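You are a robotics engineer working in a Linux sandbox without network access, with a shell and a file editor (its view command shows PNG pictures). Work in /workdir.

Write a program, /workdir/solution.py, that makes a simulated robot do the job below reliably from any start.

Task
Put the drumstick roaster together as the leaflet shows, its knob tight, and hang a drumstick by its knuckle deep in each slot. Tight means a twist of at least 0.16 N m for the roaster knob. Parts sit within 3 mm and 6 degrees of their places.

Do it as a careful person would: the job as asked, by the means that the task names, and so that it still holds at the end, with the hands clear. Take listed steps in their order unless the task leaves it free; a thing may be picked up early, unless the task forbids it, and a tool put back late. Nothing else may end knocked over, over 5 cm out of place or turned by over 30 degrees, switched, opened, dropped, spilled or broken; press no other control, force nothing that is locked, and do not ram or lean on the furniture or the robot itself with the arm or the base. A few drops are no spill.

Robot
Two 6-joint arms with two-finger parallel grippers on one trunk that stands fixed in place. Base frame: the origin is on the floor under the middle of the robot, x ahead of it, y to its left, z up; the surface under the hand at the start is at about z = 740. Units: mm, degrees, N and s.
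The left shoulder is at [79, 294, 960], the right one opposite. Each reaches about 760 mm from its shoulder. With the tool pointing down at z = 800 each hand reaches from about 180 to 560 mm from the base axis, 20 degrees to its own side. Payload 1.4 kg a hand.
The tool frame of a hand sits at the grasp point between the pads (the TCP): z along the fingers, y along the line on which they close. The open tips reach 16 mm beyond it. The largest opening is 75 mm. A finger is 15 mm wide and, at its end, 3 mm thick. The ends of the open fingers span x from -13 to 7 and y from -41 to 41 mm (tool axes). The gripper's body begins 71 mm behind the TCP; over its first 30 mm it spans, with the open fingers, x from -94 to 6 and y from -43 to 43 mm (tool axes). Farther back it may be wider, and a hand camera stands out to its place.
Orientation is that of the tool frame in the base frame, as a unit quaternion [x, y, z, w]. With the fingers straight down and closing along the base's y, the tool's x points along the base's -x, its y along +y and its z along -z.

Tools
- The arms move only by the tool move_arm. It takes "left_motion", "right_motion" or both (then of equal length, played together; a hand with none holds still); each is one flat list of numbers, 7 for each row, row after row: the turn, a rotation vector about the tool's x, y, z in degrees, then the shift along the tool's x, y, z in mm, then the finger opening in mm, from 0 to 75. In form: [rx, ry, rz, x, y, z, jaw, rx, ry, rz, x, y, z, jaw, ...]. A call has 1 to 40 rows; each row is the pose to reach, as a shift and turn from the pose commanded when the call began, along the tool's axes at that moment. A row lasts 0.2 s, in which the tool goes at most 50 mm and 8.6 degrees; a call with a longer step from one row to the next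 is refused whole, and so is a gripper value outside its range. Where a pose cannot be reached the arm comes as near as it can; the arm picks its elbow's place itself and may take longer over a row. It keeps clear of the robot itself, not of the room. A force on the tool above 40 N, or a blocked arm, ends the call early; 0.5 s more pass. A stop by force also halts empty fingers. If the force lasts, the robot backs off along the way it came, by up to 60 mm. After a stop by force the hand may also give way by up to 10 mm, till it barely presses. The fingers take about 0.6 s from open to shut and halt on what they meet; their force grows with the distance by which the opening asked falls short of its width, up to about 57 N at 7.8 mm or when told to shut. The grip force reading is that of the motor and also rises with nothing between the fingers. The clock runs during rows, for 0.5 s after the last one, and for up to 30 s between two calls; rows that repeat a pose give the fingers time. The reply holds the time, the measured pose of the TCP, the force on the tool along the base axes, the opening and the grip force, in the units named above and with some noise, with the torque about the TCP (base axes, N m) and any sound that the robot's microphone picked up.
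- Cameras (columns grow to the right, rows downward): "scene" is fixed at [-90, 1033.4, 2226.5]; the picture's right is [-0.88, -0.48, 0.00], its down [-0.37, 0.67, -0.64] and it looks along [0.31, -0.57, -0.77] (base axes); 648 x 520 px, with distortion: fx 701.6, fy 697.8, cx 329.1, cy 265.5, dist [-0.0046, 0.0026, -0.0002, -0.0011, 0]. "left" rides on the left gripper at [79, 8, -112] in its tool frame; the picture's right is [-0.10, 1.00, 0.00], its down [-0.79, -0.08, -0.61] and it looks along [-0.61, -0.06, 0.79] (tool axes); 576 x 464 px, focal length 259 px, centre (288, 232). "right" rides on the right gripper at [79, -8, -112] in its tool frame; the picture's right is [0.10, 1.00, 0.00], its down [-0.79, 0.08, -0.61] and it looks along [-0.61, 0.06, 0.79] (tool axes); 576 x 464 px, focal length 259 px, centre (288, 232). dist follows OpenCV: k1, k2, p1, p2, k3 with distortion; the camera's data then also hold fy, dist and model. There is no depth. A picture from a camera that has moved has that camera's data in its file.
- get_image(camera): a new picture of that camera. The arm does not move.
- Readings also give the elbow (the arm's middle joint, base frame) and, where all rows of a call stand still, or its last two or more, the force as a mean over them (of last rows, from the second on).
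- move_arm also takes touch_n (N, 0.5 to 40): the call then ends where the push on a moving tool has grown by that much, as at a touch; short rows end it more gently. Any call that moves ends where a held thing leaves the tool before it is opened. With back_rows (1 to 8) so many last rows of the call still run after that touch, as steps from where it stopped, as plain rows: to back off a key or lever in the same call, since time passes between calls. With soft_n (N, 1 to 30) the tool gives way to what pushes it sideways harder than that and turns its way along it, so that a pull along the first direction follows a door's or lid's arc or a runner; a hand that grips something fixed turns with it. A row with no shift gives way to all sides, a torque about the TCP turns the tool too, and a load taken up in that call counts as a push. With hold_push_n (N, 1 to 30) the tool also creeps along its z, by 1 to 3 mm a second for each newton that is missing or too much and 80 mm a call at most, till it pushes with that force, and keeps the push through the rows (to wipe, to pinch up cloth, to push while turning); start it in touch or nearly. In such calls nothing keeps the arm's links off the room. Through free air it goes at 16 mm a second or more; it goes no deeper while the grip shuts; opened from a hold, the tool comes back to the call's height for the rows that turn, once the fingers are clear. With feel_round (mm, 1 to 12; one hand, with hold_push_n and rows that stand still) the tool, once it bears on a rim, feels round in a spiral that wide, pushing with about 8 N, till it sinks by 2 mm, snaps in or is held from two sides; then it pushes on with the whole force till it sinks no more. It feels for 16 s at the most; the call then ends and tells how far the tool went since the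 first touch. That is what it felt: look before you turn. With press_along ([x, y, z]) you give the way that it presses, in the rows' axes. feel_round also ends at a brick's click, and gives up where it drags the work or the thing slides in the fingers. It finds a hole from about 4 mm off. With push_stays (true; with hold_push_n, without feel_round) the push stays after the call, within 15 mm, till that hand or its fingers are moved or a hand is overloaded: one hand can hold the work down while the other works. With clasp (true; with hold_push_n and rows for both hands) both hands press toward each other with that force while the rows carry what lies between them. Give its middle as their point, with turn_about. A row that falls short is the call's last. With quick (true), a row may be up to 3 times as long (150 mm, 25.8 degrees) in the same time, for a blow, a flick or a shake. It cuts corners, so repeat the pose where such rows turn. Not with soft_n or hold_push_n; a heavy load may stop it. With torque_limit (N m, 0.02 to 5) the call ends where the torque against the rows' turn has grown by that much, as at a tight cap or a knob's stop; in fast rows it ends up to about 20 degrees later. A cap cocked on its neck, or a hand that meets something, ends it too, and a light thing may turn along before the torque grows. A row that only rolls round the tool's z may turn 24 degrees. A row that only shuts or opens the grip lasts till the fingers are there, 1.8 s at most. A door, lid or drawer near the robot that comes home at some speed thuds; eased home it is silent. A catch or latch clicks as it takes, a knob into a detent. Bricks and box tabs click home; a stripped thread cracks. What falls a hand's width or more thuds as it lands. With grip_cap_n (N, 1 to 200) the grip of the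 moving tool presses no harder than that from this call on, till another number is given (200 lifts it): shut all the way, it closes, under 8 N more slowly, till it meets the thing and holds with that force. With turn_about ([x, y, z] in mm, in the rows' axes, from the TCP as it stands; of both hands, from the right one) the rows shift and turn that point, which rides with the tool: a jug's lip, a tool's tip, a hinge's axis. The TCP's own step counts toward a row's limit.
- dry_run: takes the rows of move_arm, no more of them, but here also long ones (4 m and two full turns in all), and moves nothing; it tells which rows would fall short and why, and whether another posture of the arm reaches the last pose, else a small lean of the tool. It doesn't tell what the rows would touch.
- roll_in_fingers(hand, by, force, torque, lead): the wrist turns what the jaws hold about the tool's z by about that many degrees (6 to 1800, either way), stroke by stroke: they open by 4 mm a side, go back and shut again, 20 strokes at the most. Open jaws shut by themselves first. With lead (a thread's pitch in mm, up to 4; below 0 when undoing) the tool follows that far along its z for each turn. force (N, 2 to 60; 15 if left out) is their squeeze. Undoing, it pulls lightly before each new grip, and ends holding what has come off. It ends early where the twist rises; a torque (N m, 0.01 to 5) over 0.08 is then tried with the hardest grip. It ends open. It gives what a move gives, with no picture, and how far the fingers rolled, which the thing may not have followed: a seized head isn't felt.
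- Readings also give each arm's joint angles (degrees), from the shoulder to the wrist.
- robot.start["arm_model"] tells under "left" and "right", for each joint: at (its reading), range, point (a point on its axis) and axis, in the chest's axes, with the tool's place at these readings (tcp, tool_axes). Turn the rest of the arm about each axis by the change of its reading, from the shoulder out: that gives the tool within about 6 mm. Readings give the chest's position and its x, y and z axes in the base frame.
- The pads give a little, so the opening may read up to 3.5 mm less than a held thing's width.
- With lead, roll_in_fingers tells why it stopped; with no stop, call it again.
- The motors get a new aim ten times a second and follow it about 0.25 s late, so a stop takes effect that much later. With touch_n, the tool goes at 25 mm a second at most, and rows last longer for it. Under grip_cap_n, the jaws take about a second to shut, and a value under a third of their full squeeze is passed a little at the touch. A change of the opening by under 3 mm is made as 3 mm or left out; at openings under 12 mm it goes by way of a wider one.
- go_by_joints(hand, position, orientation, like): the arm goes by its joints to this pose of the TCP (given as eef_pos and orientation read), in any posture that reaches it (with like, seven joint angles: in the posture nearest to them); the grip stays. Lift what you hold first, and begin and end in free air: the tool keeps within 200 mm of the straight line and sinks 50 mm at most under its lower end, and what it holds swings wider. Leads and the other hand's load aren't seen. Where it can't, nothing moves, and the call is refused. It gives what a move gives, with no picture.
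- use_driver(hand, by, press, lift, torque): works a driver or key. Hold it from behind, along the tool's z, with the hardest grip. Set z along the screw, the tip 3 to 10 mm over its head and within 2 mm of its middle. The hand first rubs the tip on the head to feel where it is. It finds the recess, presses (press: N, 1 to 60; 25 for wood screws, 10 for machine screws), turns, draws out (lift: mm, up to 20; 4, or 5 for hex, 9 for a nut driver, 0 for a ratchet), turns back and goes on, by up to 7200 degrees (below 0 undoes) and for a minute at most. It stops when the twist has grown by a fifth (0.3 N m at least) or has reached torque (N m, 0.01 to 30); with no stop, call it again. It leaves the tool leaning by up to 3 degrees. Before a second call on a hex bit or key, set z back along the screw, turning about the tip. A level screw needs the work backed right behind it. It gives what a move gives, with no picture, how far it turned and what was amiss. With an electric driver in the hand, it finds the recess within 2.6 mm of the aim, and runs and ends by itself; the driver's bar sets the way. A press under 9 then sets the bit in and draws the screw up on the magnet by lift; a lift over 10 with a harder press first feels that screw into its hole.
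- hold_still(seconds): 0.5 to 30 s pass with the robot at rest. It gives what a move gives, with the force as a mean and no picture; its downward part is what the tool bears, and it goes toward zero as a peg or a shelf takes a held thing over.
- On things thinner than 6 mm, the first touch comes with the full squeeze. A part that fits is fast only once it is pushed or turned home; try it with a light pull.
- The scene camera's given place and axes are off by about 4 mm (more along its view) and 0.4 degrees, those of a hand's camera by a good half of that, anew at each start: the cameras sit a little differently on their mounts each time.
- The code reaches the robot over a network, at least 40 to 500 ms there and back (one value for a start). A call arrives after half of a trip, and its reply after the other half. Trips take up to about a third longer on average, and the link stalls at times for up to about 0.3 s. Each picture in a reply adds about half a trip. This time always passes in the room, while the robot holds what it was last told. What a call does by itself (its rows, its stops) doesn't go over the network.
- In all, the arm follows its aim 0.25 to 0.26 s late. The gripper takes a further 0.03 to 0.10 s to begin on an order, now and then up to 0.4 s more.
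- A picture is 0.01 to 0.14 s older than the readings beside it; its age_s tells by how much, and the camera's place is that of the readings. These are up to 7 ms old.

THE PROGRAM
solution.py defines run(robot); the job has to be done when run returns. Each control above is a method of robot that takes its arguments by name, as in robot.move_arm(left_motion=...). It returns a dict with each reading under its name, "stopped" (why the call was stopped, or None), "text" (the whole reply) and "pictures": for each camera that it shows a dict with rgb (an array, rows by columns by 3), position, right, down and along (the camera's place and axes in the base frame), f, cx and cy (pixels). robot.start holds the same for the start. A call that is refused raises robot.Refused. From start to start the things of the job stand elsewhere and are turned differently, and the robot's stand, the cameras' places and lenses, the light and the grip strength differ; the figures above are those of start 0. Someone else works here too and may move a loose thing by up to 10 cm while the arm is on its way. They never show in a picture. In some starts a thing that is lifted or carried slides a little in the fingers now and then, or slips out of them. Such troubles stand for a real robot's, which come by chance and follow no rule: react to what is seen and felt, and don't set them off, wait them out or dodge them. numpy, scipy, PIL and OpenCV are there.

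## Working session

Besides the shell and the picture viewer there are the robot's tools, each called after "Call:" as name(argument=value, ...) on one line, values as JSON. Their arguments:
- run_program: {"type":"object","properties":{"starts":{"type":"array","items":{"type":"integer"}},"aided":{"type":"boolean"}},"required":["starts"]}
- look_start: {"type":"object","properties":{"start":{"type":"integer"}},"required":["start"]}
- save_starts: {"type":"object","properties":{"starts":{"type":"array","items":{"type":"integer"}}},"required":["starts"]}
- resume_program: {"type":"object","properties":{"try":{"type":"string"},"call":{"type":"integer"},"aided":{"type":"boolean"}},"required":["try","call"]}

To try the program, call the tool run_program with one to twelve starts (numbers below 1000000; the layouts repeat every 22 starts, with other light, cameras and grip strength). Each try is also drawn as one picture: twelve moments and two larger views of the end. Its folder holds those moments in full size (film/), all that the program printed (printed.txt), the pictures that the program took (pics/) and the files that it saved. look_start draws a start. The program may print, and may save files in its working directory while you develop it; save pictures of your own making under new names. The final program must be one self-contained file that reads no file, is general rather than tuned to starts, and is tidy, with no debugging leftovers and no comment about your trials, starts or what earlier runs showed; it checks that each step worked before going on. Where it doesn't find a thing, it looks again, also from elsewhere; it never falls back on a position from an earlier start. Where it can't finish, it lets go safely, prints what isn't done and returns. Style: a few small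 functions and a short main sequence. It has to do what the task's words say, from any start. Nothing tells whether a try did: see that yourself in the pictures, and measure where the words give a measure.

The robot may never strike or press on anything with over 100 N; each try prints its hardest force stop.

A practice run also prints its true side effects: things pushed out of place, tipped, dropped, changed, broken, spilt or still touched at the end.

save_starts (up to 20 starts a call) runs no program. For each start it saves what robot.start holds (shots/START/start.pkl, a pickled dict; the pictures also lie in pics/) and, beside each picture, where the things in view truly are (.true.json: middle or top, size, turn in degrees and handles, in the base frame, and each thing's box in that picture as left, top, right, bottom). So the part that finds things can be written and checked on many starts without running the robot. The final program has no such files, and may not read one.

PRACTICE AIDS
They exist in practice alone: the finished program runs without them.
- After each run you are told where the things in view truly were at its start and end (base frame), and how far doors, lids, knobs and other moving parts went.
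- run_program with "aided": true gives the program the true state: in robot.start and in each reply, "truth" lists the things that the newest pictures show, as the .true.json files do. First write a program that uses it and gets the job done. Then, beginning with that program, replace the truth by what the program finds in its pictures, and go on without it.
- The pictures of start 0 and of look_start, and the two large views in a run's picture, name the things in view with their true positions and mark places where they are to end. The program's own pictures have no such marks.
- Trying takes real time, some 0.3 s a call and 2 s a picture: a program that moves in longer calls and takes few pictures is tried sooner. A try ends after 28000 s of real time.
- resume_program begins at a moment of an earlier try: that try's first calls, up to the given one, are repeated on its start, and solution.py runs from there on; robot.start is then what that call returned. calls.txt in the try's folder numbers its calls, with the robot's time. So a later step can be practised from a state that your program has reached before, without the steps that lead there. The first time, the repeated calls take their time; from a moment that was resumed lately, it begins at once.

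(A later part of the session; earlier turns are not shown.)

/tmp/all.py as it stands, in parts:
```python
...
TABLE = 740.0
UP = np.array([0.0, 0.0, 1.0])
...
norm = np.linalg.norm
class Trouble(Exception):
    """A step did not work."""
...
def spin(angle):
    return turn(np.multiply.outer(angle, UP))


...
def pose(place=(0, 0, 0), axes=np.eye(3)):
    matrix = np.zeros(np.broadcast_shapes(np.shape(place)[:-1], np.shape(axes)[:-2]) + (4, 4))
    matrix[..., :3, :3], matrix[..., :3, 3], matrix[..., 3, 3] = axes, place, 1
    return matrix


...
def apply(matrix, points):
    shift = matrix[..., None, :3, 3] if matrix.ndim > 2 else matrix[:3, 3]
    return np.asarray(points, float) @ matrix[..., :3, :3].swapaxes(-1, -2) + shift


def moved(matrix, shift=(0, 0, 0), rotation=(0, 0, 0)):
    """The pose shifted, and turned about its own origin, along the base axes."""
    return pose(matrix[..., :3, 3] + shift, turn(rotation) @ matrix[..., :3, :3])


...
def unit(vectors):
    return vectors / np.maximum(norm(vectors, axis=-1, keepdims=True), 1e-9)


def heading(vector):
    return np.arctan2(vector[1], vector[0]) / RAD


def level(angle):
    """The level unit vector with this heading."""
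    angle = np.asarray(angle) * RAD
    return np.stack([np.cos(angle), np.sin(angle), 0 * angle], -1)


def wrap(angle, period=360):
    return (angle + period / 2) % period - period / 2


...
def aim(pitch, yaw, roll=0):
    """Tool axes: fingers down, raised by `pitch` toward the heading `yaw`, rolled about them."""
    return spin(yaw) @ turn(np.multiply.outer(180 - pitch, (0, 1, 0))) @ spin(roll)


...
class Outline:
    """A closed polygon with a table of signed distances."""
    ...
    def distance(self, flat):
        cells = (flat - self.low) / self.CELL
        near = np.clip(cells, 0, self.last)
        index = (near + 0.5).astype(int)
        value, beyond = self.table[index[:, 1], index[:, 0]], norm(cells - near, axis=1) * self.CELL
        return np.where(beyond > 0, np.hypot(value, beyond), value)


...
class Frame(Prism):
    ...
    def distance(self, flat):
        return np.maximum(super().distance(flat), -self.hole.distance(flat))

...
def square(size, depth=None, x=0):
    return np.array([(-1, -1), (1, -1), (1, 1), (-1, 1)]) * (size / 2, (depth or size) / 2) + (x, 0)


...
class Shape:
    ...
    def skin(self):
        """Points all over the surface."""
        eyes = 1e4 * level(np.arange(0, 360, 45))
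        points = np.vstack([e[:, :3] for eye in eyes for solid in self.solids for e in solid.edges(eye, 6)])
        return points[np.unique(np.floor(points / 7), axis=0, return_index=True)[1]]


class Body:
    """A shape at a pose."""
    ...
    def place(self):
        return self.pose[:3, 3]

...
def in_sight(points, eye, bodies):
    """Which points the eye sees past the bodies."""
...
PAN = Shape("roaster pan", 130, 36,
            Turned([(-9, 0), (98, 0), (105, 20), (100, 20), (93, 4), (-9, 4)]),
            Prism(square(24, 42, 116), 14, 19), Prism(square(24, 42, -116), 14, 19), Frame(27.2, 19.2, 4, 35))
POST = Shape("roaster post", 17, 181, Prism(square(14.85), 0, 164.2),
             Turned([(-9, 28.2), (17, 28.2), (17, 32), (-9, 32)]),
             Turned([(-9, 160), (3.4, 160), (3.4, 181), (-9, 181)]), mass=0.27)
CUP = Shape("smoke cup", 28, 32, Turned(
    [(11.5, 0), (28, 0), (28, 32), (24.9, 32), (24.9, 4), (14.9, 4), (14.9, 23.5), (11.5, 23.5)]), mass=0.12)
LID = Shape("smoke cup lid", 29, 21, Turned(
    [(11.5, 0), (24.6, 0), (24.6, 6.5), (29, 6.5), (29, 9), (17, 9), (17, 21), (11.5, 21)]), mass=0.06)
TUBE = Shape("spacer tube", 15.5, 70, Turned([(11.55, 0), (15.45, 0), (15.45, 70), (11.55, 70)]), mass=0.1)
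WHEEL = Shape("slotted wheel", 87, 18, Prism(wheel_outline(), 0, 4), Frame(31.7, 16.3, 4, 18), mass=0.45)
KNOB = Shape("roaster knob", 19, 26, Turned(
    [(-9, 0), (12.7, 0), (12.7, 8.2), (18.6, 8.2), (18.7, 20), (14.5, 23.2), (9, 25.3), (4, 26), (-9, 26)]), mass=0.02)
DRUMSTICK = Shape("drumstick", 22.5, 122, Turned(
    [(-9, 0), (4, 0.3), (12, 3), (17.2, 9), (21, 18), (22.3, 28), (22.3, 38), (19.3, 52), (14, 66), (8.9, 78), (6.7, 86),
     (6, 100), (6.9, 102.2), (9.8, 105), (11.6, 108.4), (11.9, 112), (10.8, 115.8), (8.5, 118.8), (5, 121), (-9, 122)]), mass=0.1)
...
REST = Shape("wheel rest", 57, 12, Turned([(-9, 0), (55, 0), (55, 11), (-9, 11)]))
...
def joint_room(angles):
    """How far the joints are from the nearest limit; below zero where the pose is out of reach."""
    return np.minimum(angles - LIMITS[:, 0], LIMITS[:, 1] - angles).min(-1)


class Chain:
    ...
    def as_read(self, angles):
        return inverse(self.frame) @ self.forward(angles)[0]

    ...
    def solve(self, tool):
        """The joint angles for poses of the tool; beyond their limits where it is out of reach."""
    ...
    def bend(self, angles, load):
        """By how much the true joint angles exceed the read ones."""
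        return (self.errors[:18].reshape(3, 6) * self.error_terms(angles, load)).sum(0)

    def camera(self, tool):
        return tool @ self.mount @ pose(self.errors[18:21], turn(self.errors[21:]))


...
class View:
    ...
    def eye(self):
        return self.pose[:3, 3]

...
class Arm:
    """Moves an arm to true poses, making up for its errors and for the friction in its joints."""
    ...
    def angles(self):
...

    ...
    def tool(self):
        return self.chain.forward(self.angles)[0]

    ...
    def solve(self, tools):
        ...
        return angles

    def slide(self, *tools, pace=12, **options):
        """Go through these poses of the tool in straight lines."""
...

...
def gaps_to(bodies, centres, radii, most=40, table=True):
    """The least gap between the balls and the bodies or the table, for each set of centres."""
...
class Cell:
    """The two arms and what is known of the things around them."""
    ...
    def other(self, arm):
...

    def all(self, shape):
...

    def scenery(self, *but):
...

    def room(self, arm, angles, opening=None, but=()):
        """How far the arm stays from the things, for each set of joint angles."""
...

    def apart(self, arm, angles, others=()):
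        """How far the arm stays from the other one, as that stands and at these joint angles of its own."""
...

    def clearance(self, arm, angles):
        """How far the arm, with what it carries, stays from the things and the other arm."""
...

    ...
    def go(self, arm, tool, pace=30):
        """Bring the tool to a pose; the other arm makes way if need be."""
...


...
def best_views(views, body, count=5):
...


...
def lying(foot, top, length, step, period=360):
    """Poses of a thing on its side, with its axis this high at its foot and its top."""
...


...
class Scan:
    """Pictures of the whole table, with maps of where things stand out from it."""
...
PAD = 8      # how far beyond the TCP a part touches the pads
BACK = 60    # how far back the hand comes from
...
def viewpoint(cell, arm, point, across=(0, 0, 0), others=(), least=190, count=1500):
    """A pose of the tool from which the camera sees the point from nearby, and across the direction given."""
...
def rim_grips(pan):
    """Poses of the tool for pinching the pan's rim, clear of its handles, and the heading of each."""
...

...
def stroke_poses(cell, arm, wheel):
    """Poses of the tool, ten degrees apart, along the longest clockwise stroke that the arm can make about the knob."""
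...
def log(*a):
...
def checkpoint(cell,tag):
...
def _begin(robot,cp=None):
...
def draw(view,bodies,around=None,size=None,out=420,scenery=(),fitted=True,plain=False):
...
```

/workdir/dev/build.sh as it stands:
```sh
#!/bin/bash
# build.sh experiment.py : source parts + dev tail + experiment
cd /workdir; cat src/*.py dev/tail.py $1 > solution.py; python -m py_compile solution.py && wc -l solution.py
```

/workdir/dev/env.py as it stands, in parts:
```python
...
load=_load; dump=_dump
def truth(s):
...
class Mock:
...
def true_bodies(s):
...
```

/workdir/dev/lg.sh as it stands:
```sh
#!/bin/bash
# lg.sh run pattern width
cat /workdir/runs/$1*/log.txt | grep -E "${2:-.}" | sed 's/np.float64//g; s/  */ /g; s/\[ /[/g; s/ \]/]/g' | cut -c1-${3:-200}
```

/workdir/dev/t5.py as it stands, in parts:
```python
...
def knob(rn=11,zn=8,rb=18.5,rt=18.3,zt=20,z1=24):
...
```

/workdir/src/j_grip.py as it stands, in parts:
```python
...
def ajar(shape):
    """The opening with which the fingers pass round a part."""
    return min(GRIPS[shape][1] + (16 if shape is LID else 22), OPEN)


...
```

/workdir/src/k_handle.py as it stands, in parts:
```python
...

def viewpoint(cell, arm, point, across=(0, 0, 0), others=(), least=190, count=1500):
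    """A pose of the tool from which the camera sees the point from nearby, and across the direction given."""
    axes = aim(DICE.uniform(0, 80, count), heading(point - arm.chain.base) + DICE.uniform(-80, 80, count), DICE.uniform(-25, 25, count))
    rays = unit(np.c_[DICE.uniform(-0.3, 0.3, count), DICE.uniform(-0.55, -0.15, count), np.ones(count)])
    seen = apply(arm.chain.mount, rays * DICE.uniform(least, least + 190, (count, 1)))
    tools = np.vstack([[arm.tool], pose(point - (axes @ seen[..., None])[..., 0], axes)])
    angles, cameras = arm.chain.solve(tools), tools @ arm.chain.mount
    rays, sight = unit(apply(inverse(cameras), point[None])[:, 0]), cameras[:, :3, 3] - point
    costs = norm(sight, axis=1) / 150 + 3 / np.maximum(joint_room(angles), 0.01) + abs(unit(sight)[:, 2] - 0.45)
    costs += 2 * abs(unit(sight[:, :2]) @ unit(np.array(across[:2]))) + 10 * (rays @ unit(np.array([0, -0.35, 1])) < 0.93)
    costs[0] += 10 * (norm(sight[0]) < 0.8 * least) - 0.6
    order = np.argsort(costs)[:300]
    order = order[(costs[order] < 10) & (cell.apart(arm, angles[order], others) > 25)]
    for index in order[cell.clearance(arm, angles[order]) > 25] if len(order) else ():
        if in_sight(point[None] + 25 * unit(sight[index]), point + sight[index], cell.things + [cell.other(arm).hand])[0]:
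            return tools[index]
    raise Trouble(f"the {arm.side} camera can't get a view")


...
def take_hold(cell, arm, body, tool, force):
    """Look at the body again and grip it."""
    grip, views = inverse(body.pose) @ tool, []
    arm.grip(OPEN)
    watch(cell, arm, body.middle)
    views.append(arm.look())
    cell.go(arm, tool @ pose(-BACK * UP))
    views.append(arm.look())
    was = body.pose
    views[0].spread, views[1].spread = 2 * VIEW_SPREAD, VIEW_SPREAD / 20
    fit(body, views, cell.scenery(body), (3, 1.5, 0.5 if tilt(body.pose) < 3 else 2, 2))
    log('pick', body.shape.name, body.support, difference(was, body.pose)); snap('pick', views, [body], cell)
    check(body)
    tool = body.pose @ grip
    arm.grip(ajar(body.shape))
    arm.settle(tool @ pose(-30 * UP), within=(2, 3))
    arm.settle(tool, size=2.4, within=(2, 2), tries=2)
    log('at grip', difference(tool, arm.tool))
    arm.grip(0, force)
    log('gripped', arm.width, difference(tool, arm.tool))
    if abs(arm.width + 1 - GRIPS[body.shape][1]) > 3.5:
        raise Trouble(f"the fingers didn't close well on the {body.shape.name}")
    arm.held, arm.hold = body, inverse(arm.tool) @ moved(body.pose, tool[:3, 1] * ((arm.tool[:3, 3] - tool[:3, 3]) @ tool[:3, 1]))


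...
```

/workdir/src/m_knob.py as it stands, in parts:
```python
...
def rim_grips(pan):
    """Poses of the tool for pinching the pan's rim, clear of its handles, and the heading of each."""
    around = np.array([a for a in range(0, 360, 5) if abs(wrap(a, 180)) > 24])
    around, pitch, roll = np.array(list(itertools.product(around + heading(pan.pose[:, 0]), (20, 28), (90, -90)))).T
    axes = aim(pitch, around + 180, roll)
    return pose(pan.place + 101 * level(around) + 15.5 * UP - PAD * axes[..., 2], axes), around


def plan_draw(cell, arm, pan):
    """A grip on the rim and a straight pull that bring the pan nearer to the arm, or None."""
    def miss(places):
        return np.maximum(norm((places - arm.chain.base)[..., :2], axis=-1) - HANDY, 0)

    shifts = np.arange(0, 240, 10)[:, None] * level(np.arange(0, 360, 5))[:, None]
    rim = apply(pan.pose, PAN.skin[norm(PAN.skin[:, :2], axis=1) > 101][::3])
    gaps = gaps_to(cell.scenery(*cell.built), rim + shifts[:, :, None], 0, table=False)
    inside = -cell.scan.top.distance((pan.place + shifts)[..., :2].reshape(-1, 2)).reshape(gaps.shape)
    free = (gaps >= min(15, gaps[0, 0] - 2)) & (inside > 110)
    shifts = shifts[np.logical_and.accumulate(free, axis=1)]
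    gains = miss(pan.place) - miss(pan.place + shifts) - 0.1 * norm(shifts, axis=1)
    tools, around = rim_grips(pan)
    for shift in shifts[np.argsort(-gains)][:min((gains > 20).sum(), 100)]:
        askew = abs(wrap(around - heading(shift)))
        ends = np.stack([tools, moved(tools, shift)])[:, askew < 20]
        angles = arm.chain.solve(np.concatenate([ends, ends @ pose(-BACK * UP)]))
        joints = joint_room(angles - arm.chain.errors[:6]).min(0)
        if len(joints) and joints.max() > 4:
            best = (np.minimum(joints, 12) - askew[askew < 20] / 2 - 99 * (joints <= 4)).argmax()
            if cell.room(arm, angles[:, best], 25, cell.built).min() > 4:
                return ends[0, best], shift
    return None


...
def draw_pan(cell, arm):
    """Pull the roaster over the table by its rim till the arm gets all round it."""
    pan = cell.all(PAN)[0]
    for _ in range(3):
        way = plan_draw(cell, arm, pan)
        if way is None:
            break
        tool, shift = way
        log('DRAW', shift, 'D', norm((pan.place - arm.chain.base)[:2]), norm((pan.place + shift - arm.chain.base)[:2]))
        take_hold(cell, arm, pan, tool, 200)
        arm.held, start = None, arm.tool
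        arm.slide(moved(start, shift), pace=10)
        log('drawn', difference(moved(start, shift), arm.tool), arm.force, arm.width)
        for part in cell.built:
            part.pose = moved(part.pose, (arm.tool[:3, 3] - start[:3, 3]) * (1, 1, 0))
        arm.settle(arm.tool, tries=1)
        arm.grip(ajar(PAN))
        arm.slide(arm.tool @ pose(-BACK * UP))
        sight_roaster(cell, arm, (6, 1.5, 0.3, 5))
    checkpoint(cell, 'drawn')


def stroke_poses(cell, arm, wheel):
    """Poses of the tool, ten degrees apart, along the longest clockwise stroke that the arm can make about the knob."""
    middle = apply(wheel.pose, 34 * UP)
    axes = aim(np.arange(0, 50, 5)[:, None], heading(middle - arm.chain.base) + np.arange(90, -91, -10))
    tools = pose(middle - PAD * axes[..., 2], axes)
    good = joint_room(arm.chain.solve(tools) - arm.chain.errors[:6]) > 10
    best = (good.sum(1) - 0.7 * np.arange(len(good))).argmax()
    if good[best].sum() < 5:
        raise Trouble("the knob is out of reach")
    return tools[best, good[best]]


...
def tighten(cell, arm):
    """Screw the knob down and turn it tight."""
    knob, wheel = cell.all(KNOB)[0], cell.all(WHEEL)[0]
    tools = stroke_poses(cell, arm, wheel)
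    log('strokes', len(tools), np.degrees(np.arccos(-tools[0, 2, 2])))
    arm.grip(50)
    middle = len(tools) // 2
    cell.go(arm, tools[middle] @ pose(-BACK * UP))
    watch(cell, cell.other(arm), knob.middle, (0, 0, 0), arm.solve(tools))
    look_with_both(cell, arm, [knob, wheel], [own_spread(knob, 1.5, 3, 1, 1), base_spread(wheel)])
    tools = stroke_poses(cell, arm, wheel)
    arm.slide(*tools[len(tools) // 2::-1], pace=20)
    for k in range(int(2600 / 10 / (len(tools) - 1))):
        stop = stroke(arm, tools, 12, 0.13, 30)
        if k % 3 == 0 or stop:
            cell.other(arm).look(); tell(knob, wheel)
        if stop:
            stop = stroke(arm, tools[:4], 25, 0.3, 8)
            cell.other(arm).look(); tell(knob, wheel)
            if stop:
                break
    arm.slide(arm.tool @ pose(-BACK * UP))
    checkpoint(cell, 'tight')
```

```bash
cd /workdir; dev/lg.sh 024 . 230; cat runs/024*/printed.txt | tail -5
```

```text
[200 396s 1c] PLAN roaster knob right 2.77 pitch 22.95 None
[205 404s 2c] pick roaster knob 0.66 [-2.26 1.01 0.97 -0.09 -0.18 -0.]
[210 414s 2c] at grip [0.23 -0.54 0.29 0.12 0.05 -0.1]
[211 415s 2c] gripped 36.2 [1.42 -0.39 0.56 -0.01 -0.04 -0.12]
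[212 417s 2c] lifted [-0.28 0.32 -0.48 0.27 0.46 0.03]
[213 417s 2c] hold roaster knob [0.56, 0.56, 0.25, 0.12, 0.07, 0.05, 0.06, 0.02] [0.57 0.29 0.15 0.44 -0.62 0.] 36.2
[213 417s 2c] drop 0.0
[215 422s 2c] hold roaster knob [0.59] [-0.58 -0.06 0.27 0.02 -0.01 -0.] 36.2
[217 422s 3c] both [(' knob', 0.59, 188), ('wheel', 0.72, 1016)] [-0.8 1.86 0.49 0.19 -0.06 -0.] [0.04 0.29 0.56 0.06 -0.03 0.06] view [0.71 2.21 -0.88]
[217 422s 3c] true: knob [468.0, -104.0, 962.0] err [-2.53 -8.49 1.73] tilt 2/0.2 yaw -157/24 | wheel [500.0, -90.0, 906.0] err [-3.64 -10.1 0.39] tilt 0/0.4 yaw -94/-6
[221 428s 3c] both [(' knob', 0.63, 191), ('wheel', 0.73, 1043)] [-0.38 0.2 0.23 0.25 0.37 -0.] [0. 0.22 0.14 0.06 -0. -0.01] view [0.41 2.34 -0.7]
[221 428s 3c] true: knob [499.0, -89.0, 954.0] err [-3.06 -9.3 1.74] tilt 3/1.0 yaw -157/24 | wheel [500.0, -90.0, 906.0] err [-3.64 -9.89 0.53] tilt 0/0.4 yaw -94/-6
[222 432s 3c] hover [0.29 -0.44 -1.03 0.14 0.19 0.1] droop [0. -0.08 -0.22 0.08 0.08 0.]
[223 436s 3c] entered [-1.06 1.21 4.54 0.61 0.1 0.07]
[224 437s 3c] down [-0.98 1.7 1.14 0.45 0.09 0.14]
[229 442s 4c] both [(' knob', 0.66, 171), ('wheel', 0.77, 987)] [-0.91 0.66 2.01 0.21 0.11 -0.] [-0.51 0.46 0.54 0.04 0.02 0.02] view [0.31 2.71 -1.18]
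[229 442s 4c] true: knob [499.0, -90.0, 936.0] err [-3.35 -9.19 1.84] tilt 0/0.5 yaw -157/24 | wheel [499.0, -91.0, 906.0] err [-3.14 -8.44 1.07] tilt 0/0.4 yaw -94/-6
[229 442s 4c] SEAT [-0.41 0.22 1.47 0.16 0.09 -0.02]
[229 442s 4c] CHECKPOINT done roaster knob call 229
[229 442s 4c] DRAW [-99.69 -46.49 0.] D 479.16 369.16
[230 444s 4c] TROUBLE the right camera can't get a view
```

```bash
cd /workdir; sed -i 's/    watch(cell, arm, body.middle)/    watch(cell, arm, tool[:3, 3] if body.shape is PAN else body.middle)/' src/k_handle.py; cd dev; cat > t27.py <<'E'
from env import *
n,s=198,7
cell=load(f'/workdir/runs/021_start{s}/cp_{n}.pkl')[0]
cell.built=[cell.all(k)[0] for k in (PAN,POST,CUP,LID,TUBE,WHEEL,KNOB)]
pan=cell.all(PAN)[0]; arm=cell.right
print(heading(pan.pose[:,0]))
rim = apply(pan.pose, PAN.skin[norm(PAN.skin[:, :2], axis=1) > 101][::3])
for b in cell.scenery(*cell.built): print(b.shape.name,b.place,gaps_to([b],rim,0,table=False))
tools,around=rim_grips(pan)
for sh in ([-80,0,0],[-80,-30,0]):
  for k in np.flatnonzero(abs(wrap(around-heading(sh)))<6):
    ends=np.stack([tools[k],moved(tools[k],sh)]); a=arm.chain.solve(np.concatenate([ends,ends@pose(-BACK*UP)]))
    print(around[k],joint_room(a-arm.chain.errors[:6]),cell.room(arm,a,25,cell.built),a[3])
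E
python t27.py
```

```text
87.53847887107997
drumstick [541.42 109.14 769.47] 40.0
drumstick [481.82 232.72 760.66] 40.0
drumstick [349.98 378.04 768.08] 40.0
drumstick [548.69 251.72 769.78] 40.0
drumstick [492.94 376.21 762.82] 40.0
tray [445.78 245.03 739.84] 40.0
leaflet [801.58 -20.02 740.82] 40.0
post holder [ 495.72 -491.6   738.58] 40.0
177.53847887107997 [-10.72 -22.05 -13.21 -26.07] [ 2.55  2.55 36.94  3.71] [ 50.14   1.54  58.39  17.67 -15.5  140.93]
177.53847887107997 [57.22 44.89 56.53 45.7 ] [  2.55  -9.77   5.95 -20.43] [ 60.67  16.39  39.86  24.42 -17.49 -28.29]
177.53847887107997 [-11.8  -24.79 -15.76 -31.41] [ 1.1  -1.18 18.62 -3.91] [ 56.93   0.64  64.13  10.14 -23.57 146.26]
177.53847887107997 [51.46 40.99 49.51 41.14] [  1.1  -20.52   2.18 -23.53] [ 66.13  16.23  44.41  18.37 -25.65 -23.88]
182.53847887107997 [ -3.19 -13.88  -5.22 -17.44] [ 2.55  2.55 40.   14.47] [ 46.54  -0.89  61.07  15.23 -13.49 132.29]
182.53847887107997 [53.18 40.77 52.15 41.26] [ 2.55 -9.05 13.58 -7.79] [ 59.75  13.25  44.29  21.33 -16.44 -34.37]
182.53847887107997 [ -3.97 -16.11  -7.21 -22.05] [ 1.1  -1.96 33.44 -3.83] [ 52.89  -2.82  67.98   6.17 -20.93 136.91]
182.53847887107997 [46.86 36.19 44.35 35.81] [  1.1  -12.13   6.12 -29.02] [ 65.27  12.58  49.74  13.99 -24.4  -30.21]
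197.53847887107997 [19.35 17.11 18.97 17.02] [ 2.55  2.55 40.   25.37] [25.22 -8.6  68.54 10.39 -2.41 97.3 ]
197.53847887107997 [43.44 24.33 41.65 24.24] [ 2.55  2.55 23.11  9.28] [ 49.66  -0.87  61.32  12.48 -10.22 -59.38]
197.53847887107997 [19.21  9.52 18.59  7.27] [ 1.1   1.1  40.    2.52] [ 26.76 -14.19  78.28  -1.62  -4.11  98.26]
197.53847887107997 [35.83 17.68 31.92 15.88] [ 1.1  -5.87 16.1  -5.73] [ 54.58  -3.92  69.67   1.3  -16.17 -56.21]
202.53847887107997 [26.7  17.82 26.89 17.6 ] [ 2.55  2.55 40.   23.34] [20.18 -7.81 67.96 10.04  1.   87.86]
202.53847887107997 [41.12 21.76 39.19 21.54] [ 2.55  2.55 34.28 11.77] [ 46.27  -3.54  64.02  11.17  -7.66 -67.47]
202.53847887107997 [26.7  10.17 25.91  7.73] [ 1.1   1.1  40.    1.21] [ 19.74 -13.3   77.82  -2.32   1.5   87.63]
202.53847887107997 [33.24 14.65 29.04 12.5 ] [ 1.1  -5.11 25.99 -5.08] [ 50.27  -7.45  73.06  -0.74 -12.37 -64.98]
```

```bash
cd /workdir; sed -i 's/if cell.room(arm, angles\[:, best\], 25, cell.built).min() > 4:/if cell.room(arm, angles[:, best], ajar(PAN), cell.built).min() > 0:/; s/101 \* level(around) + 15.5 \* UP/101.3 * level(around) + 16.5 * UP/' src/m_knob.py; sed -i 's/(16 if shape is LID else 22)/(16 if shape in (LID, PAN) else 22)/' src/j_grip.py
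cat > dev/x2.py <<'E'
def run(robot):
    cell=_begin(robot,'/workdir/runs/024_start4/cp_229.pkl')
    try:
        draw_pan(cell,cell.right); tighten(cell,cell.right)
    except Trouble as e: log('TROUBLE',e)
E
dev/build.sh dev/x2.py; cd dev; python t26.py | grep -v "^\["
```

```text
1703 solution.py
7 [461.6  -95.97 739.13] [-72.5  -33.81   0.  ] 0.05607104301452637
370.24101140925603 19 0.0
4 [495.38 -99.8  742.2 ] [-99.69 -46.49   0.  ] 0.030566930770874023
369.1609209480161 19 0.0
1 [ 422.98 -160.97  741.44] None 0.035688161849975586
388.69243562349646 19 0.0
```

Call:
resume_program(try="024_start4", call=229, aided=true)

```text
start 4: the program ran to its end; ended at 486 s after 21 calls; force stops 0; side effects: none; picture: runs/025_start4/film.png
truly, at the start (base frame, mm): roaster pan middle [499.0, -90.0, 758.0], turned -94.0 degrees; roaster post middle [524.0, -552.0, 830.0], turned 103.0 degrees; smoke cup middle [441.0, -575.0, 756.0], turned -67.0 degrees; smoke cup lid middle [333.0, -214.0, 750.0], turned 98.0 degrees; spacer tube middle [427.0, -297.0, 775.0], turned -76.0 degrees; slotted wheel middle [550.0, -330.0, 761.0], turned -90.0 degrees; chicken drumstick middle [445.0, 319.0, 762.0], turned 168.0 degrees; chicken drumstick middle [511.0, 330.0, 762.0], turned -9.0 degrees; chicken drumstick middle [577.0, 341.0, 762.0], turned 164.0 degrees; chicken drumstick middle [643.0, 352.0, 762.0], turned -10.0 degrees; chicken drumstick middle [468.0, 179.0, 762.0], turned 169.0 degrees; chicken drumstick middle [534.0, 190.0, 762.0], turned -16.0 degrees; chicken drumstick middle [600.0, 201.0, 762.0], turned 171.0 degrees; chicken drumstick middle [667.0, 212.0, 762.0], turned -14.0 degrees; roaster knob middle [424.0, -479.0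, 753.0], turned 179.0 degrees; post holder middle [570.0, -470.0, 759.0], turned -90.0 degrees
truly, at the end (base frame, mm): roaster pan middle [423.0, -137.0, 758.0], turned -95.0 degrees; roaster post middle [423.0, -137.0, 838.0], turned 90.0 degrees; smoke cup middle [422.0, -137.0, 796.0], turned -15.0 degrees; smoke cup lid middle [423.0, -137.0, 816.0], turned 96.0 degrees; spacer tube middle [423.0, -138.0, 862.0], turned -20.0 degrees; slotted wheel middle [423.0, -137.0, 906.0], turned -85.0 degrees; chicken drumstick middle [445.0, 319.0, 762.0], turned 168.0 degrees; chicken drumstick middle [511.0, 330.0, 762.0], turned -9.0 degrees; chicken drumstick middle [577.0, 341.0, 762.0], turned 164.0 degrees; chicken drumstick middle [643.0, 352.0, 762.0], turned -10.0 degrees; chicken drumstick middle [468.0, 179.0, 762.0], turned 169.0 degrees; chicken drumstick middle [534.0, 190.0, 762.0], turned -16.0 degrees; chicken drumstick middle [600.0, 201.0, 762.0], turned 171.0 degrees; chicken drumstick middle [667.0, 212.0, 762.0], turned -14.0 degrees; roaster knob middle [423.0, -137.0, 936.0], turned -154.0 degrees; wheel rest middle [550.0, -330.0, 746.0], turned -90.0 degrees
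```

```bash
cd /workdir; dev/lg.sh 025 . 230; cat runs/025*/printed.txt | tail -5
```

```text
[229 442s 1c] DRAW [-99.69 -46.49 0.] D 479.16 369.16
[234 452s 2c] pick roaster pan 0.66 [-0.54 -2.19 2.1 0.08 -0.14 0.03]
[240 464s 2c] at grip [-1.99 -0.34 -0.32 0.02 0.22 0.]
[241 466s 2c] gripped 4.8 [0.75 0.89 0.94 -0.27 -1.16 2.03]
[242 469s 2c] drawn [19.45 3.19 6.21 0.34 -3.85 -0.14] [5.6 3.3 -4.7] 5.0
[249 484s 3c] roaster roaster pan 0.75 [3.6 -0.84 -0.14 0.01 -0.03 -1.07]
[249 484s 3c] true: r pan [423.0, -137.0, 758.0] err [-4.77 -9.2 4.16] tilt 0/0.3 yaw -95/83
[249 484s 3c] roaster slotted wheel 0.68 [-0.84 -1.61 2.05 -0.12 -0.14 9.73]
[249 484s 3c] true: wheel [423.0, -137.0, 906.0] err [-4.68 -8.19 2.98] tilt 0/0.3 yaw -85/3
[249 484s 3c] CHECKPOINT drawn call 249
[249 484s 3c] strokes 19 0.0
[250 486s 3c] TROUBLE a pose is beyond the right arm's reach
```

```bash
cd /workdir; python - <<'E'
p='/workdir/src/m_knob.py'; s=open(p).read()
s=s.replace("""    good = joint_room(arm.chain.solve(tools) - arm.chain.errors[:6]) > 10
""","""    low, high = joint_room(arm.chain.solve(np.stack([tools, tools @ pose(-40 * UP)])) - arm.chain.errors[:6])
    good = (low > 10) & (high.max(1, keepdims=True) > 10)
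""")
s=s.replace("""    middle = len(tools) // 2
    cell.go(arm, tools[middle] @ pose(-BACK * UP))
""","""    above = tools @ pose(-40 * UP)
    above = above[joint_room(arm.chain.solve(above) - arm.chain.errors[:6]).argmax()]
    cell.go(arm, above)
""")
s=s.replace("""    arm.slide(*tools[len(tools) // 2::-1], pace=20)
""","""    arm.slide(above @ pose(40 * UP), *tools[len(tools) // 2::-1], pace=20)
""")
s=s.replace("""    arm.slide(arm.tool @ pose(-BACK * UP))
    checkpoint(cell, 'tight')""","""    arm.slide(*tools[:len(tools) // 2], above, pace=20)
    checkpoint(cell, 'tight')""")
open(p,'w').write(s)
E
cat > dev/x2.py <<'E'
def run(robot):
    cell=_begin(robot,'/workdir/runs/025_start4/cp_249.pkl')
    try:
        tighten(cell,cell.right)
    except Trouble as e: log('TROUBLE',e)
E
dev/build.sh dev/x2.py
```

```text
1705 solution.py
```

Call:
resume_program(try="025_start4", call=249, aided=true)

```text
start 4: the program ran to its end; ended at 494 s after 3 calls; force stops 0; side effects: none; picture: runs/026_start4/film.png
truly, at the start (base frame, mm): roaster pan middle [499.0, -90.0, 758.0], turned -94.0 degrees; roaster post middle [524.0, -552.0, 830.0], turned 103.0 degrees; smoke cup middle [441.0, -575.0, 756.0], turned -67.0 degrees; smoke cup lid middle [333.0, -214.0, 750.0], turned 98.0 degrees; spacer tube middle [427.0, -297.0, 775.0], turned -76.0 degrees; slotted wheel middle [550.0, -330.0, 761.0], turned -90.0 degrees; chicken drumstick middle [445.0, 319.0, 762.0], turned 168.0 degrees; chicken drumstick middle [511.0, 330.0, 762.0], turned -9.0 degrees; chicken drumstick middle [577.0, 341.0, 762.0], turned 164.0 degrees; chicken drumstick middle [643.0, 352.0, 762.0], turned -10.0 degrees; chicken drumstick middle [468.0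, 179.0, 762.0], turned 169.0 degrees; chicken drumstick middle [534.0, 190.0, 762.0], turned -16.0 degrees; chicken drumstick middle [600.0, 201.0, 762.0], turned 171.0 degrees; chicken drumstick middle [667.0, 212.0, 762.0], turned -14.0 degrees; roaster knob middle [424.0, -479.0, 753.0], turned 179.0 degrees; post holder middle [570.0, -470.0, 759.0], turned -90.0 degrees
truly, at the end (base frame, mm): roaster pan middle [423.0, -137.0, 758.0], turned -95.0 degrees; roaster post middle [423.0, -137.0, 838.0], turned 90.0 degrees; smoke cup middle [422.0, -137.0, 796.0], turned -15.0 degrees; smoke cup lid middle [423.0, -137.0, 816.0], turned 96.0 degrees; spacer tube middle [423.0, -138.0, 862.0], turned -20.0 degrees; slotted wheel middle [423.0, -137.0, 906.0], turned -85.0 degrees; chicken drumstick middle [445.0, 319.0, 762.0], turned 168.0 degrees; chicken drumstick middle [511.0, 330.0, 762.0], turned -9.0 degrees; chicken drumstick middle [577.0, 341.0, 762.0], turned 164.0 degrees; chicken drumstick middle [643.0, 352.0, 762.0], turned -10.0 degrees; chicken drumstick middle [468.0, 179.0, 762.0], turned 169.0 degrees; chicken drumstick middle [534.0, 190.0, 762.0], turned -16.0 degrees; chicken drumstick middle [600.0, 201.0, 762.0], turned 171.0 degrees; chicken drumstick middle [667.0, 212.0, 762.0], turned -14.0 degrees; roaster knob middle [423.0, -137.0, 936.0], turned -154.0 degrees; wheel rest middle [550.0, -330.0, 746.0], turned -90.0 degrees
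```

```bash
cd /workdir; dev/lg.sh 026 . 190; cat runs/026*/printed.txt | tail -5
```

```text
[249 484s 1c] strokes 19 10.0
[252 494s 1c] TROUBLE the left camera can't get a view
```

```bash
cd /workdir/dev; cat > dry.py <<'E'
"""Planning-only harness: perfect arms, no vision."""
from env import *
import env
G=env.__dict__
def _fit(body,views,scenery,spread): body.support=0.7; return body
def _refine(bodies,*a):
    for b in bodies: b.support=0.7
    for v in a[0]: v.fitted=v.pose
G.update(fit=_fit,search=lambda *a:None,refine=_refine,snap=lambda *a:None,checkpoint=lambda *a:None,tell=lambda *a:None)
def quiet(): G['log']=lambda *a:None
def perfect(cell):
    class R: last={'right_gripper_force':0,'left_gripper_force':0}; n=0; t=0; truth=None
    G['_R']=R
    def send(self,commands,**o):
        self.command=commands[-1]; R.n+=1+len(commands)//40; R.t+=0.8+0.2*len(commands)
        if self.opening>0: self.width=self.opening
        elif self.width>0 and 'grip_cap_n' in o:
            tcp=apply(self.tool,PAD*UP); b=min(cell.things,key=lambda b:b.distance(tcp[None])[0] if b.shape is not REST else 99)
            ys=np.arange(-37,37,0.5); inside=ys[b.distance(tcp+ys[:,None]*self.tool[:3,1])<0]; self.width=np.ptp(inside) if len(inside) else 0
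        if self.held: self.held.pose=self.tool@self.hold
    def goto(self,path,*a,**o):
        q=np.array(path[-1]); self.drag=np.zeros(6); r=q
        for _ in range(3): r=q-self.chain.bend(r,self.load)
        self.read=r; send(self,[self.chain.as_read(r)]*len(path))
        if o.get('torque_limit'):
            R.strokes=getattr(R,'strokes',0)+1
            if R.strokes>3: raise Trouble('torque')
    class V: pose=np.eye(4)
    def look(self): R.n+=1; return V()
    Arm.send=send; Arm.play=goto; Arm.shiver=goto; Arm.look=look
    return R
def layout(s):
    cell=Cell(Mock(s)); B=true_bodies(s); cell.things=list(B.values()); cell.built=[B[PAN]]
    for t in truth(s):
        if t['name']=='chicken drumstick':
            rest=lying(29,14,122,1)[0]; d=level(t['yaw']-90); 
            where=pose(axes=spin(t['yaw']-90))@rest; cell.things.append(Body(DRUMSTICK,moved(where,(*t['centre'][:2],TABLE))))
    if WHEEL in B: cell.things.append(Body(REST,pose((*B[WHEEL].place[:2],TABLE))))
    class S: pass
    cell.scan=sc=S(); sc.cells=np.indices(Scan.SIZE).reshape(2,-1).T; sc.spots=np.c_[Scan.LOW+3*sc.cells,np.full(len(sc.cells),TABLE)]
    edge=max(230,B[PAN].place[0]-225); sc.top=Outline(square(640,1240,edge+320)-(0,100))
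    return cell
E
cat > t28.py <<'E'
from dry import *
cell=load('/workdir/runs/025_start4/cp_249.pkl')[0]; perfect(cell)
arm=cell.right; wheel=cell.all(WHEEL)[0]; knob=cell.all(KNOB)[0]
tools=stroke_poses(cell,arm,wheel)
for least in (190,280):
  for k in range(3):
    try: T=viewpoint(cell,cell.left,knob.middle,(0,0,0),arm.solve(tools),least); print(least,norm(cell.left.chain.camera(T)[:3,3]-knob.middle))
    except Trouble as e: print(least,e)
tighten(cell,arm)
E
python t28.py 2>&1 | tail; grep -h "chicken drum" -A12 ../shots/0/pics/000_scene.true.json | head -5 | cut -c1-700
```

```text
    tighten(cell,arm)
    ~~~~~~~^^^^^^^^^^
  File "/tmp/all.py", line 1604, in tighten
    watch(cell, cell.other(arm), knob.middle, (0, 0, 0), arm.solve(tools))
    ~~~~~^^^^^^^^^^^^^^^^^^^^^^^^^^^^^^^^^^^^^^^^^^^^^^^^^^^^^^^^^^^^^^^^^
  File "/tmp/all.py", line 1341, in watch
    tool = viewpoint(cell, arm, point, *args, **options)
  File "/tmp/all.py", line 1337, in viewpoint
    raise Trouble(f"the {arm.side} camera can't get a view")
env.Trouble: the left camera can't get a view
{"time_s": 0.0, "things": [{"name": "roaster pan", "centre": [536.0, 16.0, 758.0], "size": [256.0, 210.0, 36.0], "yaw": -94.0, "tilt": 0, "foot_top_z": [740.0, 776.0], "box": [271, 249, 348, 312]}, {"name": "roaster post", "centre": [503.0, -395.0, 830.0], "size": [34.0, 34.0, 181.0], "yaw": 95.0, "tilt": 0, "foot_top_z": [740.0, 921.0], "box": [382, 146, 394, 195]}, {"name": "smoke cup", "centre": [365.0, 111.0, 756.0], "size": [56.0, 56.0, 32.0], "yaw": 54.0, "tilt": 0, "foot_top_z": [740.0, 772.0], "box": [338, 315, 361, 340]}, {"name": "smoke cup lid", "centre": [415.0, -439.0, 750.0], "size": [58.0, 58.0, 21.0], "yaw": 142.0, "tilt": 0, "foot_top_z": [740.0, 761.0], "box": [410, 185, 43
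```

```bash
cd /workdir/dev; python t28.py 2>&1 | head -8; cat > t29.py <<'E'
from dry import *
cell=load('/workdir/runs/025_start4/cp_249.pkl')[0]; perfect(cell)
arm=cell.right; wheel=cell.all(WHEEL)[0]; knob=cell.all(KNOB)[0]
tools=stroke_poses(cell,arm,wheel); print(knob.middle,cell.left.tool[:3,3])
L=cell.left
for r in (250,300,350,400):
    T=pose(knob.middle+level(120)*(r-130)+UP*60,aim(40,-60)); a=L.chain.solve(T[None]); print(r,joint_room(a),cell.apart(L,a,arm.solve(tools)),cell.apart(L,a),norm(L.chain.camera(T)[:3,3]-knob.middle))
E
python t29.py
```

```text
190 the left camera can't get a view
190 the left camera can't get a view
190 the left camera can't get a view
280 339.2953730006831
280 375.0880375765336
280 359.9822660602895
[0 0s 1c] strokes 19 10.0
Traceback (most recent call last):
[ 417.98 -144.92  939.74] [ 395.93  -25.46 1013.74]
250 [53.55] [-69.8] [5.75] 273.02725674538107
300 [54.89] [-27.07] [30.41] 320.4286301167745
350 [54.07] [20.38] [63.51] 368.5174772939774
400 [50.98] [69.11] [101.93] 417.056057555482
```

```bash
cd /workdir; python - <<'E'
p='/workdir/src/k_handle.py'; s=open(p).read()
old=s[s.index("    order = np.argsort(costs)[:300]"):s.index("    raise Trouble(f\"the {arm.side} camera")]
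new='''    for first in range(0, (costs < 10).sum(), 100):
        some = np.argsort(costs)[:(costs < 10).sum()][first:first + 100]
        for index in some[np.minimum(cell.apart(arm, angles[some], others), cell.clearance(arm, angles[some])) > 25]:
            if in_sight(point[None] + 25 * unit(sight[index]), point + sight[index], cell.things + [cell.other(arm).hand])[0]:
                return tools[index]
'''
s=s.replace(old,new).replace("least + 190","least + 240").replace("count=1500","count=2000")
open(p,'w').write(s)
E
sed -i 's/(0, 0, 0), arm.solve(tools))/(0, 0, 0), arm.solve(tools[::3]))/' src/m_knob.py
cd dev; python t28.py 2>&1 | tail -12 | cut -c1-150; cd ..; dev/build.sh dev/x2.py
```

```text
280 349.80183411161556
[0 0s 2c] strokes 19 10.0
[6 15s 2c] both [(' knob', 0.7, 171), ('wheel', 0.7, 918)] [0. 0. 0. 0. 0. 0.] [0. 0. 0. 0. 0. 0.] view [0. 0. 0.]
Traceback (most recent call last):
  File "/workdir/dev/t28.py", line 9, in <module>
    tighten(cell,arm)
    ~~~~~~~^^^^^^^^^^
  File "/tmp/all.py", line 1609, in tighten
    stop = stroke(arm, tools, 12, 0.13, 30)
  File "/tmp/all.py", line 1582, in stroke
    raise Trouble("the fingers didn't close well on the knob")
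env.Trouble: the fingers didn't close well on the knob
1705 solution.py
```

Call:
resume_program(try="025_start4", call=249, aided=true)

```text
start 4: the program ran to its end; ended at 788 s after 87 calls; force stops 0; side effects: none; picture: runs/027_start4/film.png
truly, at the start (base frame, mm): roaster pan middle [499.0, -90.0, 758.0], turned -94.0 degrees; roaster post middle [524.0, -552.0, 830.0], turned 103.0 degrees; smoke cup middle [441.0, -575.0, 756.0], turned -67.0 degrees; smoke cup lid middle [333.0, -214.0, 750.0], turned 98.0 degrees; spacer tube middle [427.0, -297.0, 775.0], turned -76.0 degrees; slotted wheel middle [550.0, -330.0, 761.0], turned -90.0 degrees; chicken drumstick middle [445.0, 319.0, 762.0], turned 168.0 degrees; chicken drumstick middle [511.0, 330.0, 762.0], turned -9.0 degrees; chicken drumstick middle [577.0, 341.0, 762.0], turned 164.0 degrees; chicken drumstick middle [643.0, 352.0, 762.0], turned -10.0 degrees; chicken drumstick middle [468.0, 179.0, 762.0], turned 169.0 degrees; chicken drumstick middle [534.0, 190.0, 762.0], turned -16.0 degrees; chicken drumstick middle [600.0, 201.0, 762.0], turned 171.0 degrees; chicken drumstick middle [667.0, 212.0, 762.0], turned -14.0 degrees; roaster knob middle [424.0, -479.0, 753.0], turned 179.0 degrees; post holder middle [570.0, -470.0, 759.0], turned -90.0 degrees
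truly, at the end (base frame, mm): roaster pan middle [423.0, -137.0, 758.0], turned -95.0 degrees; smoke cup middle [422.0, -137.0, 796.0], turned -26.0 degrees; smoke cup lid middle [423.0, -137.0, 816.0], turned 85.0 degrees; spacer tube middle [423.0, -138.0, 862.0], turned -31.0 degrees; slotted wheel middle [423.0, -137.0, 906.0], turned -97.0 degrees; chicken drumstick middle [445.0, 319.0, 762.0], turned 168.0 degrees; chicken drumstick middle [511.0, 330.0, 762.0], turned -9.0 degrees; chicken drumstick middle [577.0, 341.0, 762.0], turned 164.0 degrees; chicken drumstick middle [643.0, 352.0, 762.0], turned -10.0 degrees; chicken drumstick middle [468.0, 179.0, 762.0], turned 169.0 degrees; chicken drumstick middle [534.0, 190.0, 762.0], turned -16.0 degrees; chicken drumstick middle [600.0, 201.0, 762.0], turned 171.0 degrees; chicken drumstick middle [667.0, 212.0, 762.0], turned -14.0 degrees; roaster knob middle [423.0, -137.0, 929.0], turned -160.0 degrees; wheel rest middle [550.0, -330.0, 746.0], turned -90.0 degrees; sheet pan middle [556.0, 266.0, 746.0], turned -81.0 degrees
```

```bash
cd /workdir; dev/lg.sh 027 . 190; cat runs/027*/printed.txt | tail -5
```

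```text
[249 484s 1c] strokes 19 10.0
[255 500s 1c] both [(' knob', 0.63, 169), ('wheel', 0.58, 965)] [0.97 -0.84 -1.11 -0.2 0.07 0.] [-0.45 -0.91 0.63 0.21 0.18 -0.06] view [0.07 1.72 0.65]
[255 500s 1c] true: knob [423.0, -137.0, 936.0] err [-4.03 -8.72 2.63] tilt 0/0.5 yaw -154/33 | wheel [423.0, -137.0, 906.0] err [-5.11 -9.13 3.61] tilt 0/0.3 yaw -85/3
[259 518s 1c] stroke 12 37.6 12.8 [0. -0.03 -0.01] [-0.02 0.03 0.03] at 18 lag [0.29 -2.47 0.67 -0.87 -0.1 0.74] 
[262 526s 1c] true: knob [423.0, -137.0, 936.0] err [-4.03 -8.72 2.63] tilt 0/0.5 yaw 26/33 | wheel [422.0, -137.0, 906.0] err [-4.11 -9.13 3.61] tilt 0/0.3 yaw -94/3
[265 539s 2c] stroke 12 37.6 10.3 [-0.03 0.05 -0.01] [0. 0.06 0.04] at 18 lag [0.3 -2.07 0.77 -0.87 -0.12 0.49] 
[270 561s 2c] stroke 12 37.4 13.3 [0. -0.04 0.02] [0.02 0.08 0.05] at 18 lag [0.29 -1.97 0.75 -0.68 -0.23 0.66] 
[275 582s 2c] stroke 12 37.6 10.1 [0.01 -0.08 0.] [-0.04 0.01 0.05] at 18 lag [0.67 -2.67 0.15 -0.77 -0.2 0.34] 
[278 590s 2c] true: knob [423.0, -137.0, 934.0] err [-4.03 -8.72 4.63] tilt 0/0.5 yaw -152/33 | wheel [423.0, -137.0, 906.0] err [-5.11 -9.13 3.61] tilt 0/0.3 yaw -96/3
[281 603s 2c] stroke 12 37.4 13.2 [0.01 -0.06 0.02] [-0.04 0.12 0.04] at 18 lag [0.69 -2.37 1.83 -0.64 -0.4 0.52] 
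[287 625s 2c] stroke 12 37.4 9.8 [-0.01 -0.07 -0.03] [-0.01 0.03 0.05] at 18 lag [0.76 -1.88 -1.66 -0.32 0.05 0.23] 
[292 646s 2c] stroke 12 37.4 10.1 [0.03 0. -0.04] [-0.02 0. 0.03] at 18 lag [0.77 -2.08 -0.36 -0.38 -0.03 0.39] 
[295 654s 2c] true: knob [423.0, -137.0, 932.0] err [-4.03 -8.72 6.63] tilt 0/0.5 yaw 32/33 | wheel [423.0, -137.0, 906.0] err [-5.11 -9.13 3.61] tilt 0/0.3 yaw -97/3
[298 667s 2c] stroke 12 37.2 9.2 [-0.04 0.07 0.] [-0.05 0.05 0.03] at 18 lag [0.8 -1.58 0.23 -0.46 -0.14 0.34] 
[303 686s 2c] stroke 12 37.2 9.3 [-0.07 0.08 0.02] [-0.05 0.07 0.06] at 18 lag [0.67 -1.98 -1.06 -0.38 -0.07 -0.02] 
[308 707s 2c] stroke 12 37.0 10.4 [-0.01 0.03 -0.02] [0.02 0.04 0.06] at 18 lag [1.33 -2.69 -1.97 -0.37 -0.05 0.14] 
[311 715s 2c] true: knob [423.0, -137.0, 930.0] err [-4.03 -8.72 8.63] tilt 0/0.5 yaw -144/33 | wheel [423.0, -137.0, 906.0] err [-5.11 -9.13 3.61] tilt 0/0.3 yaw -96/3
[314 730s 3c] stroke 12 37.0 9.8 [0.05 -0.05 0.01] [0. 0.03 0.05] at 18 lag [0.85 -2.58 -1.55 -0.47 -0. -0.03] 
[320 755s 3c] stroke 12 36.8 9.1 [0.02 -0.08 -0.01] [-0.03 0.11 0.09] at 18 lag [0.32 -1.18 -0.24 -0.65 0.02 0.64] 
[326 770s 3c] STOP stopped in row 3 (right hand): the torque grew by the amount asked; the commanded pose is now the measured one []
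[326 770s 3c] stroke 12 36.8 9.2 [0.02 -0.03 -0.01] [0.03 0.05 -0.02] at 1 lag [-0.08 1.12 -2.17 -0.04 -0.1 2.77] STOP
[329 774s 3c] true: knob [423.0, -137.0, 929.0] err [-4.03 -8.72 9.63] tilt 0/0.5 yaw -149/33 | wheel [423.0, -137.0, 906.0] err [-5.11 -9.13 3.61] tilt 0/0.3 yaw -95/3
[332 780s 3c] STOP stopped in row 6 (right hand): the torque grew by the amount asked; the commanded pose is now the measured one []
[332 780s 3c] stroke 25 36.8 22.6 [0.05 -0.04 0.] [-0.02 0.05 0.01] at 1 lag [-0.24 0.29 -0.39 0.01 -0.12 -4.38] STOP
[335 783s 3c] true: knob [423.0, -137.0, 929.0] err [-4.03 -8.72 9.63] tilt 0/0.5 yaw -160/33 | wheel [423.0, -137.0, 906.0] err [-5.11 -9.13 3.61] tilt 0/0.3 yaw -97/3
[336 788s 3c] CHECKPOINT tight call 336
```

```bash
cd /workdir/dev; cat > t30.py <<'E'
from env import *
T=[]
for s in (1,7,4):
    cell=load(f'/workdir/runs/021_start{s}/cp_36.pkl')[0]
    for b in cell.all(DRUMSTICK)[:3:2]:
        vs=best_views(cell.scan.views,b,3)
        for v in vs[:3:2]:
            T.append(draw(v,[b],None,75,380,cell.scenery(b),fitted=False))
cv2.imwrite('/workdir/viz/m1.png',np.vstack([np.hstack(T[i:i+4]) for i in range(0,len(T),4)]))
E
python t30.py
```

```text
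(no output)
```

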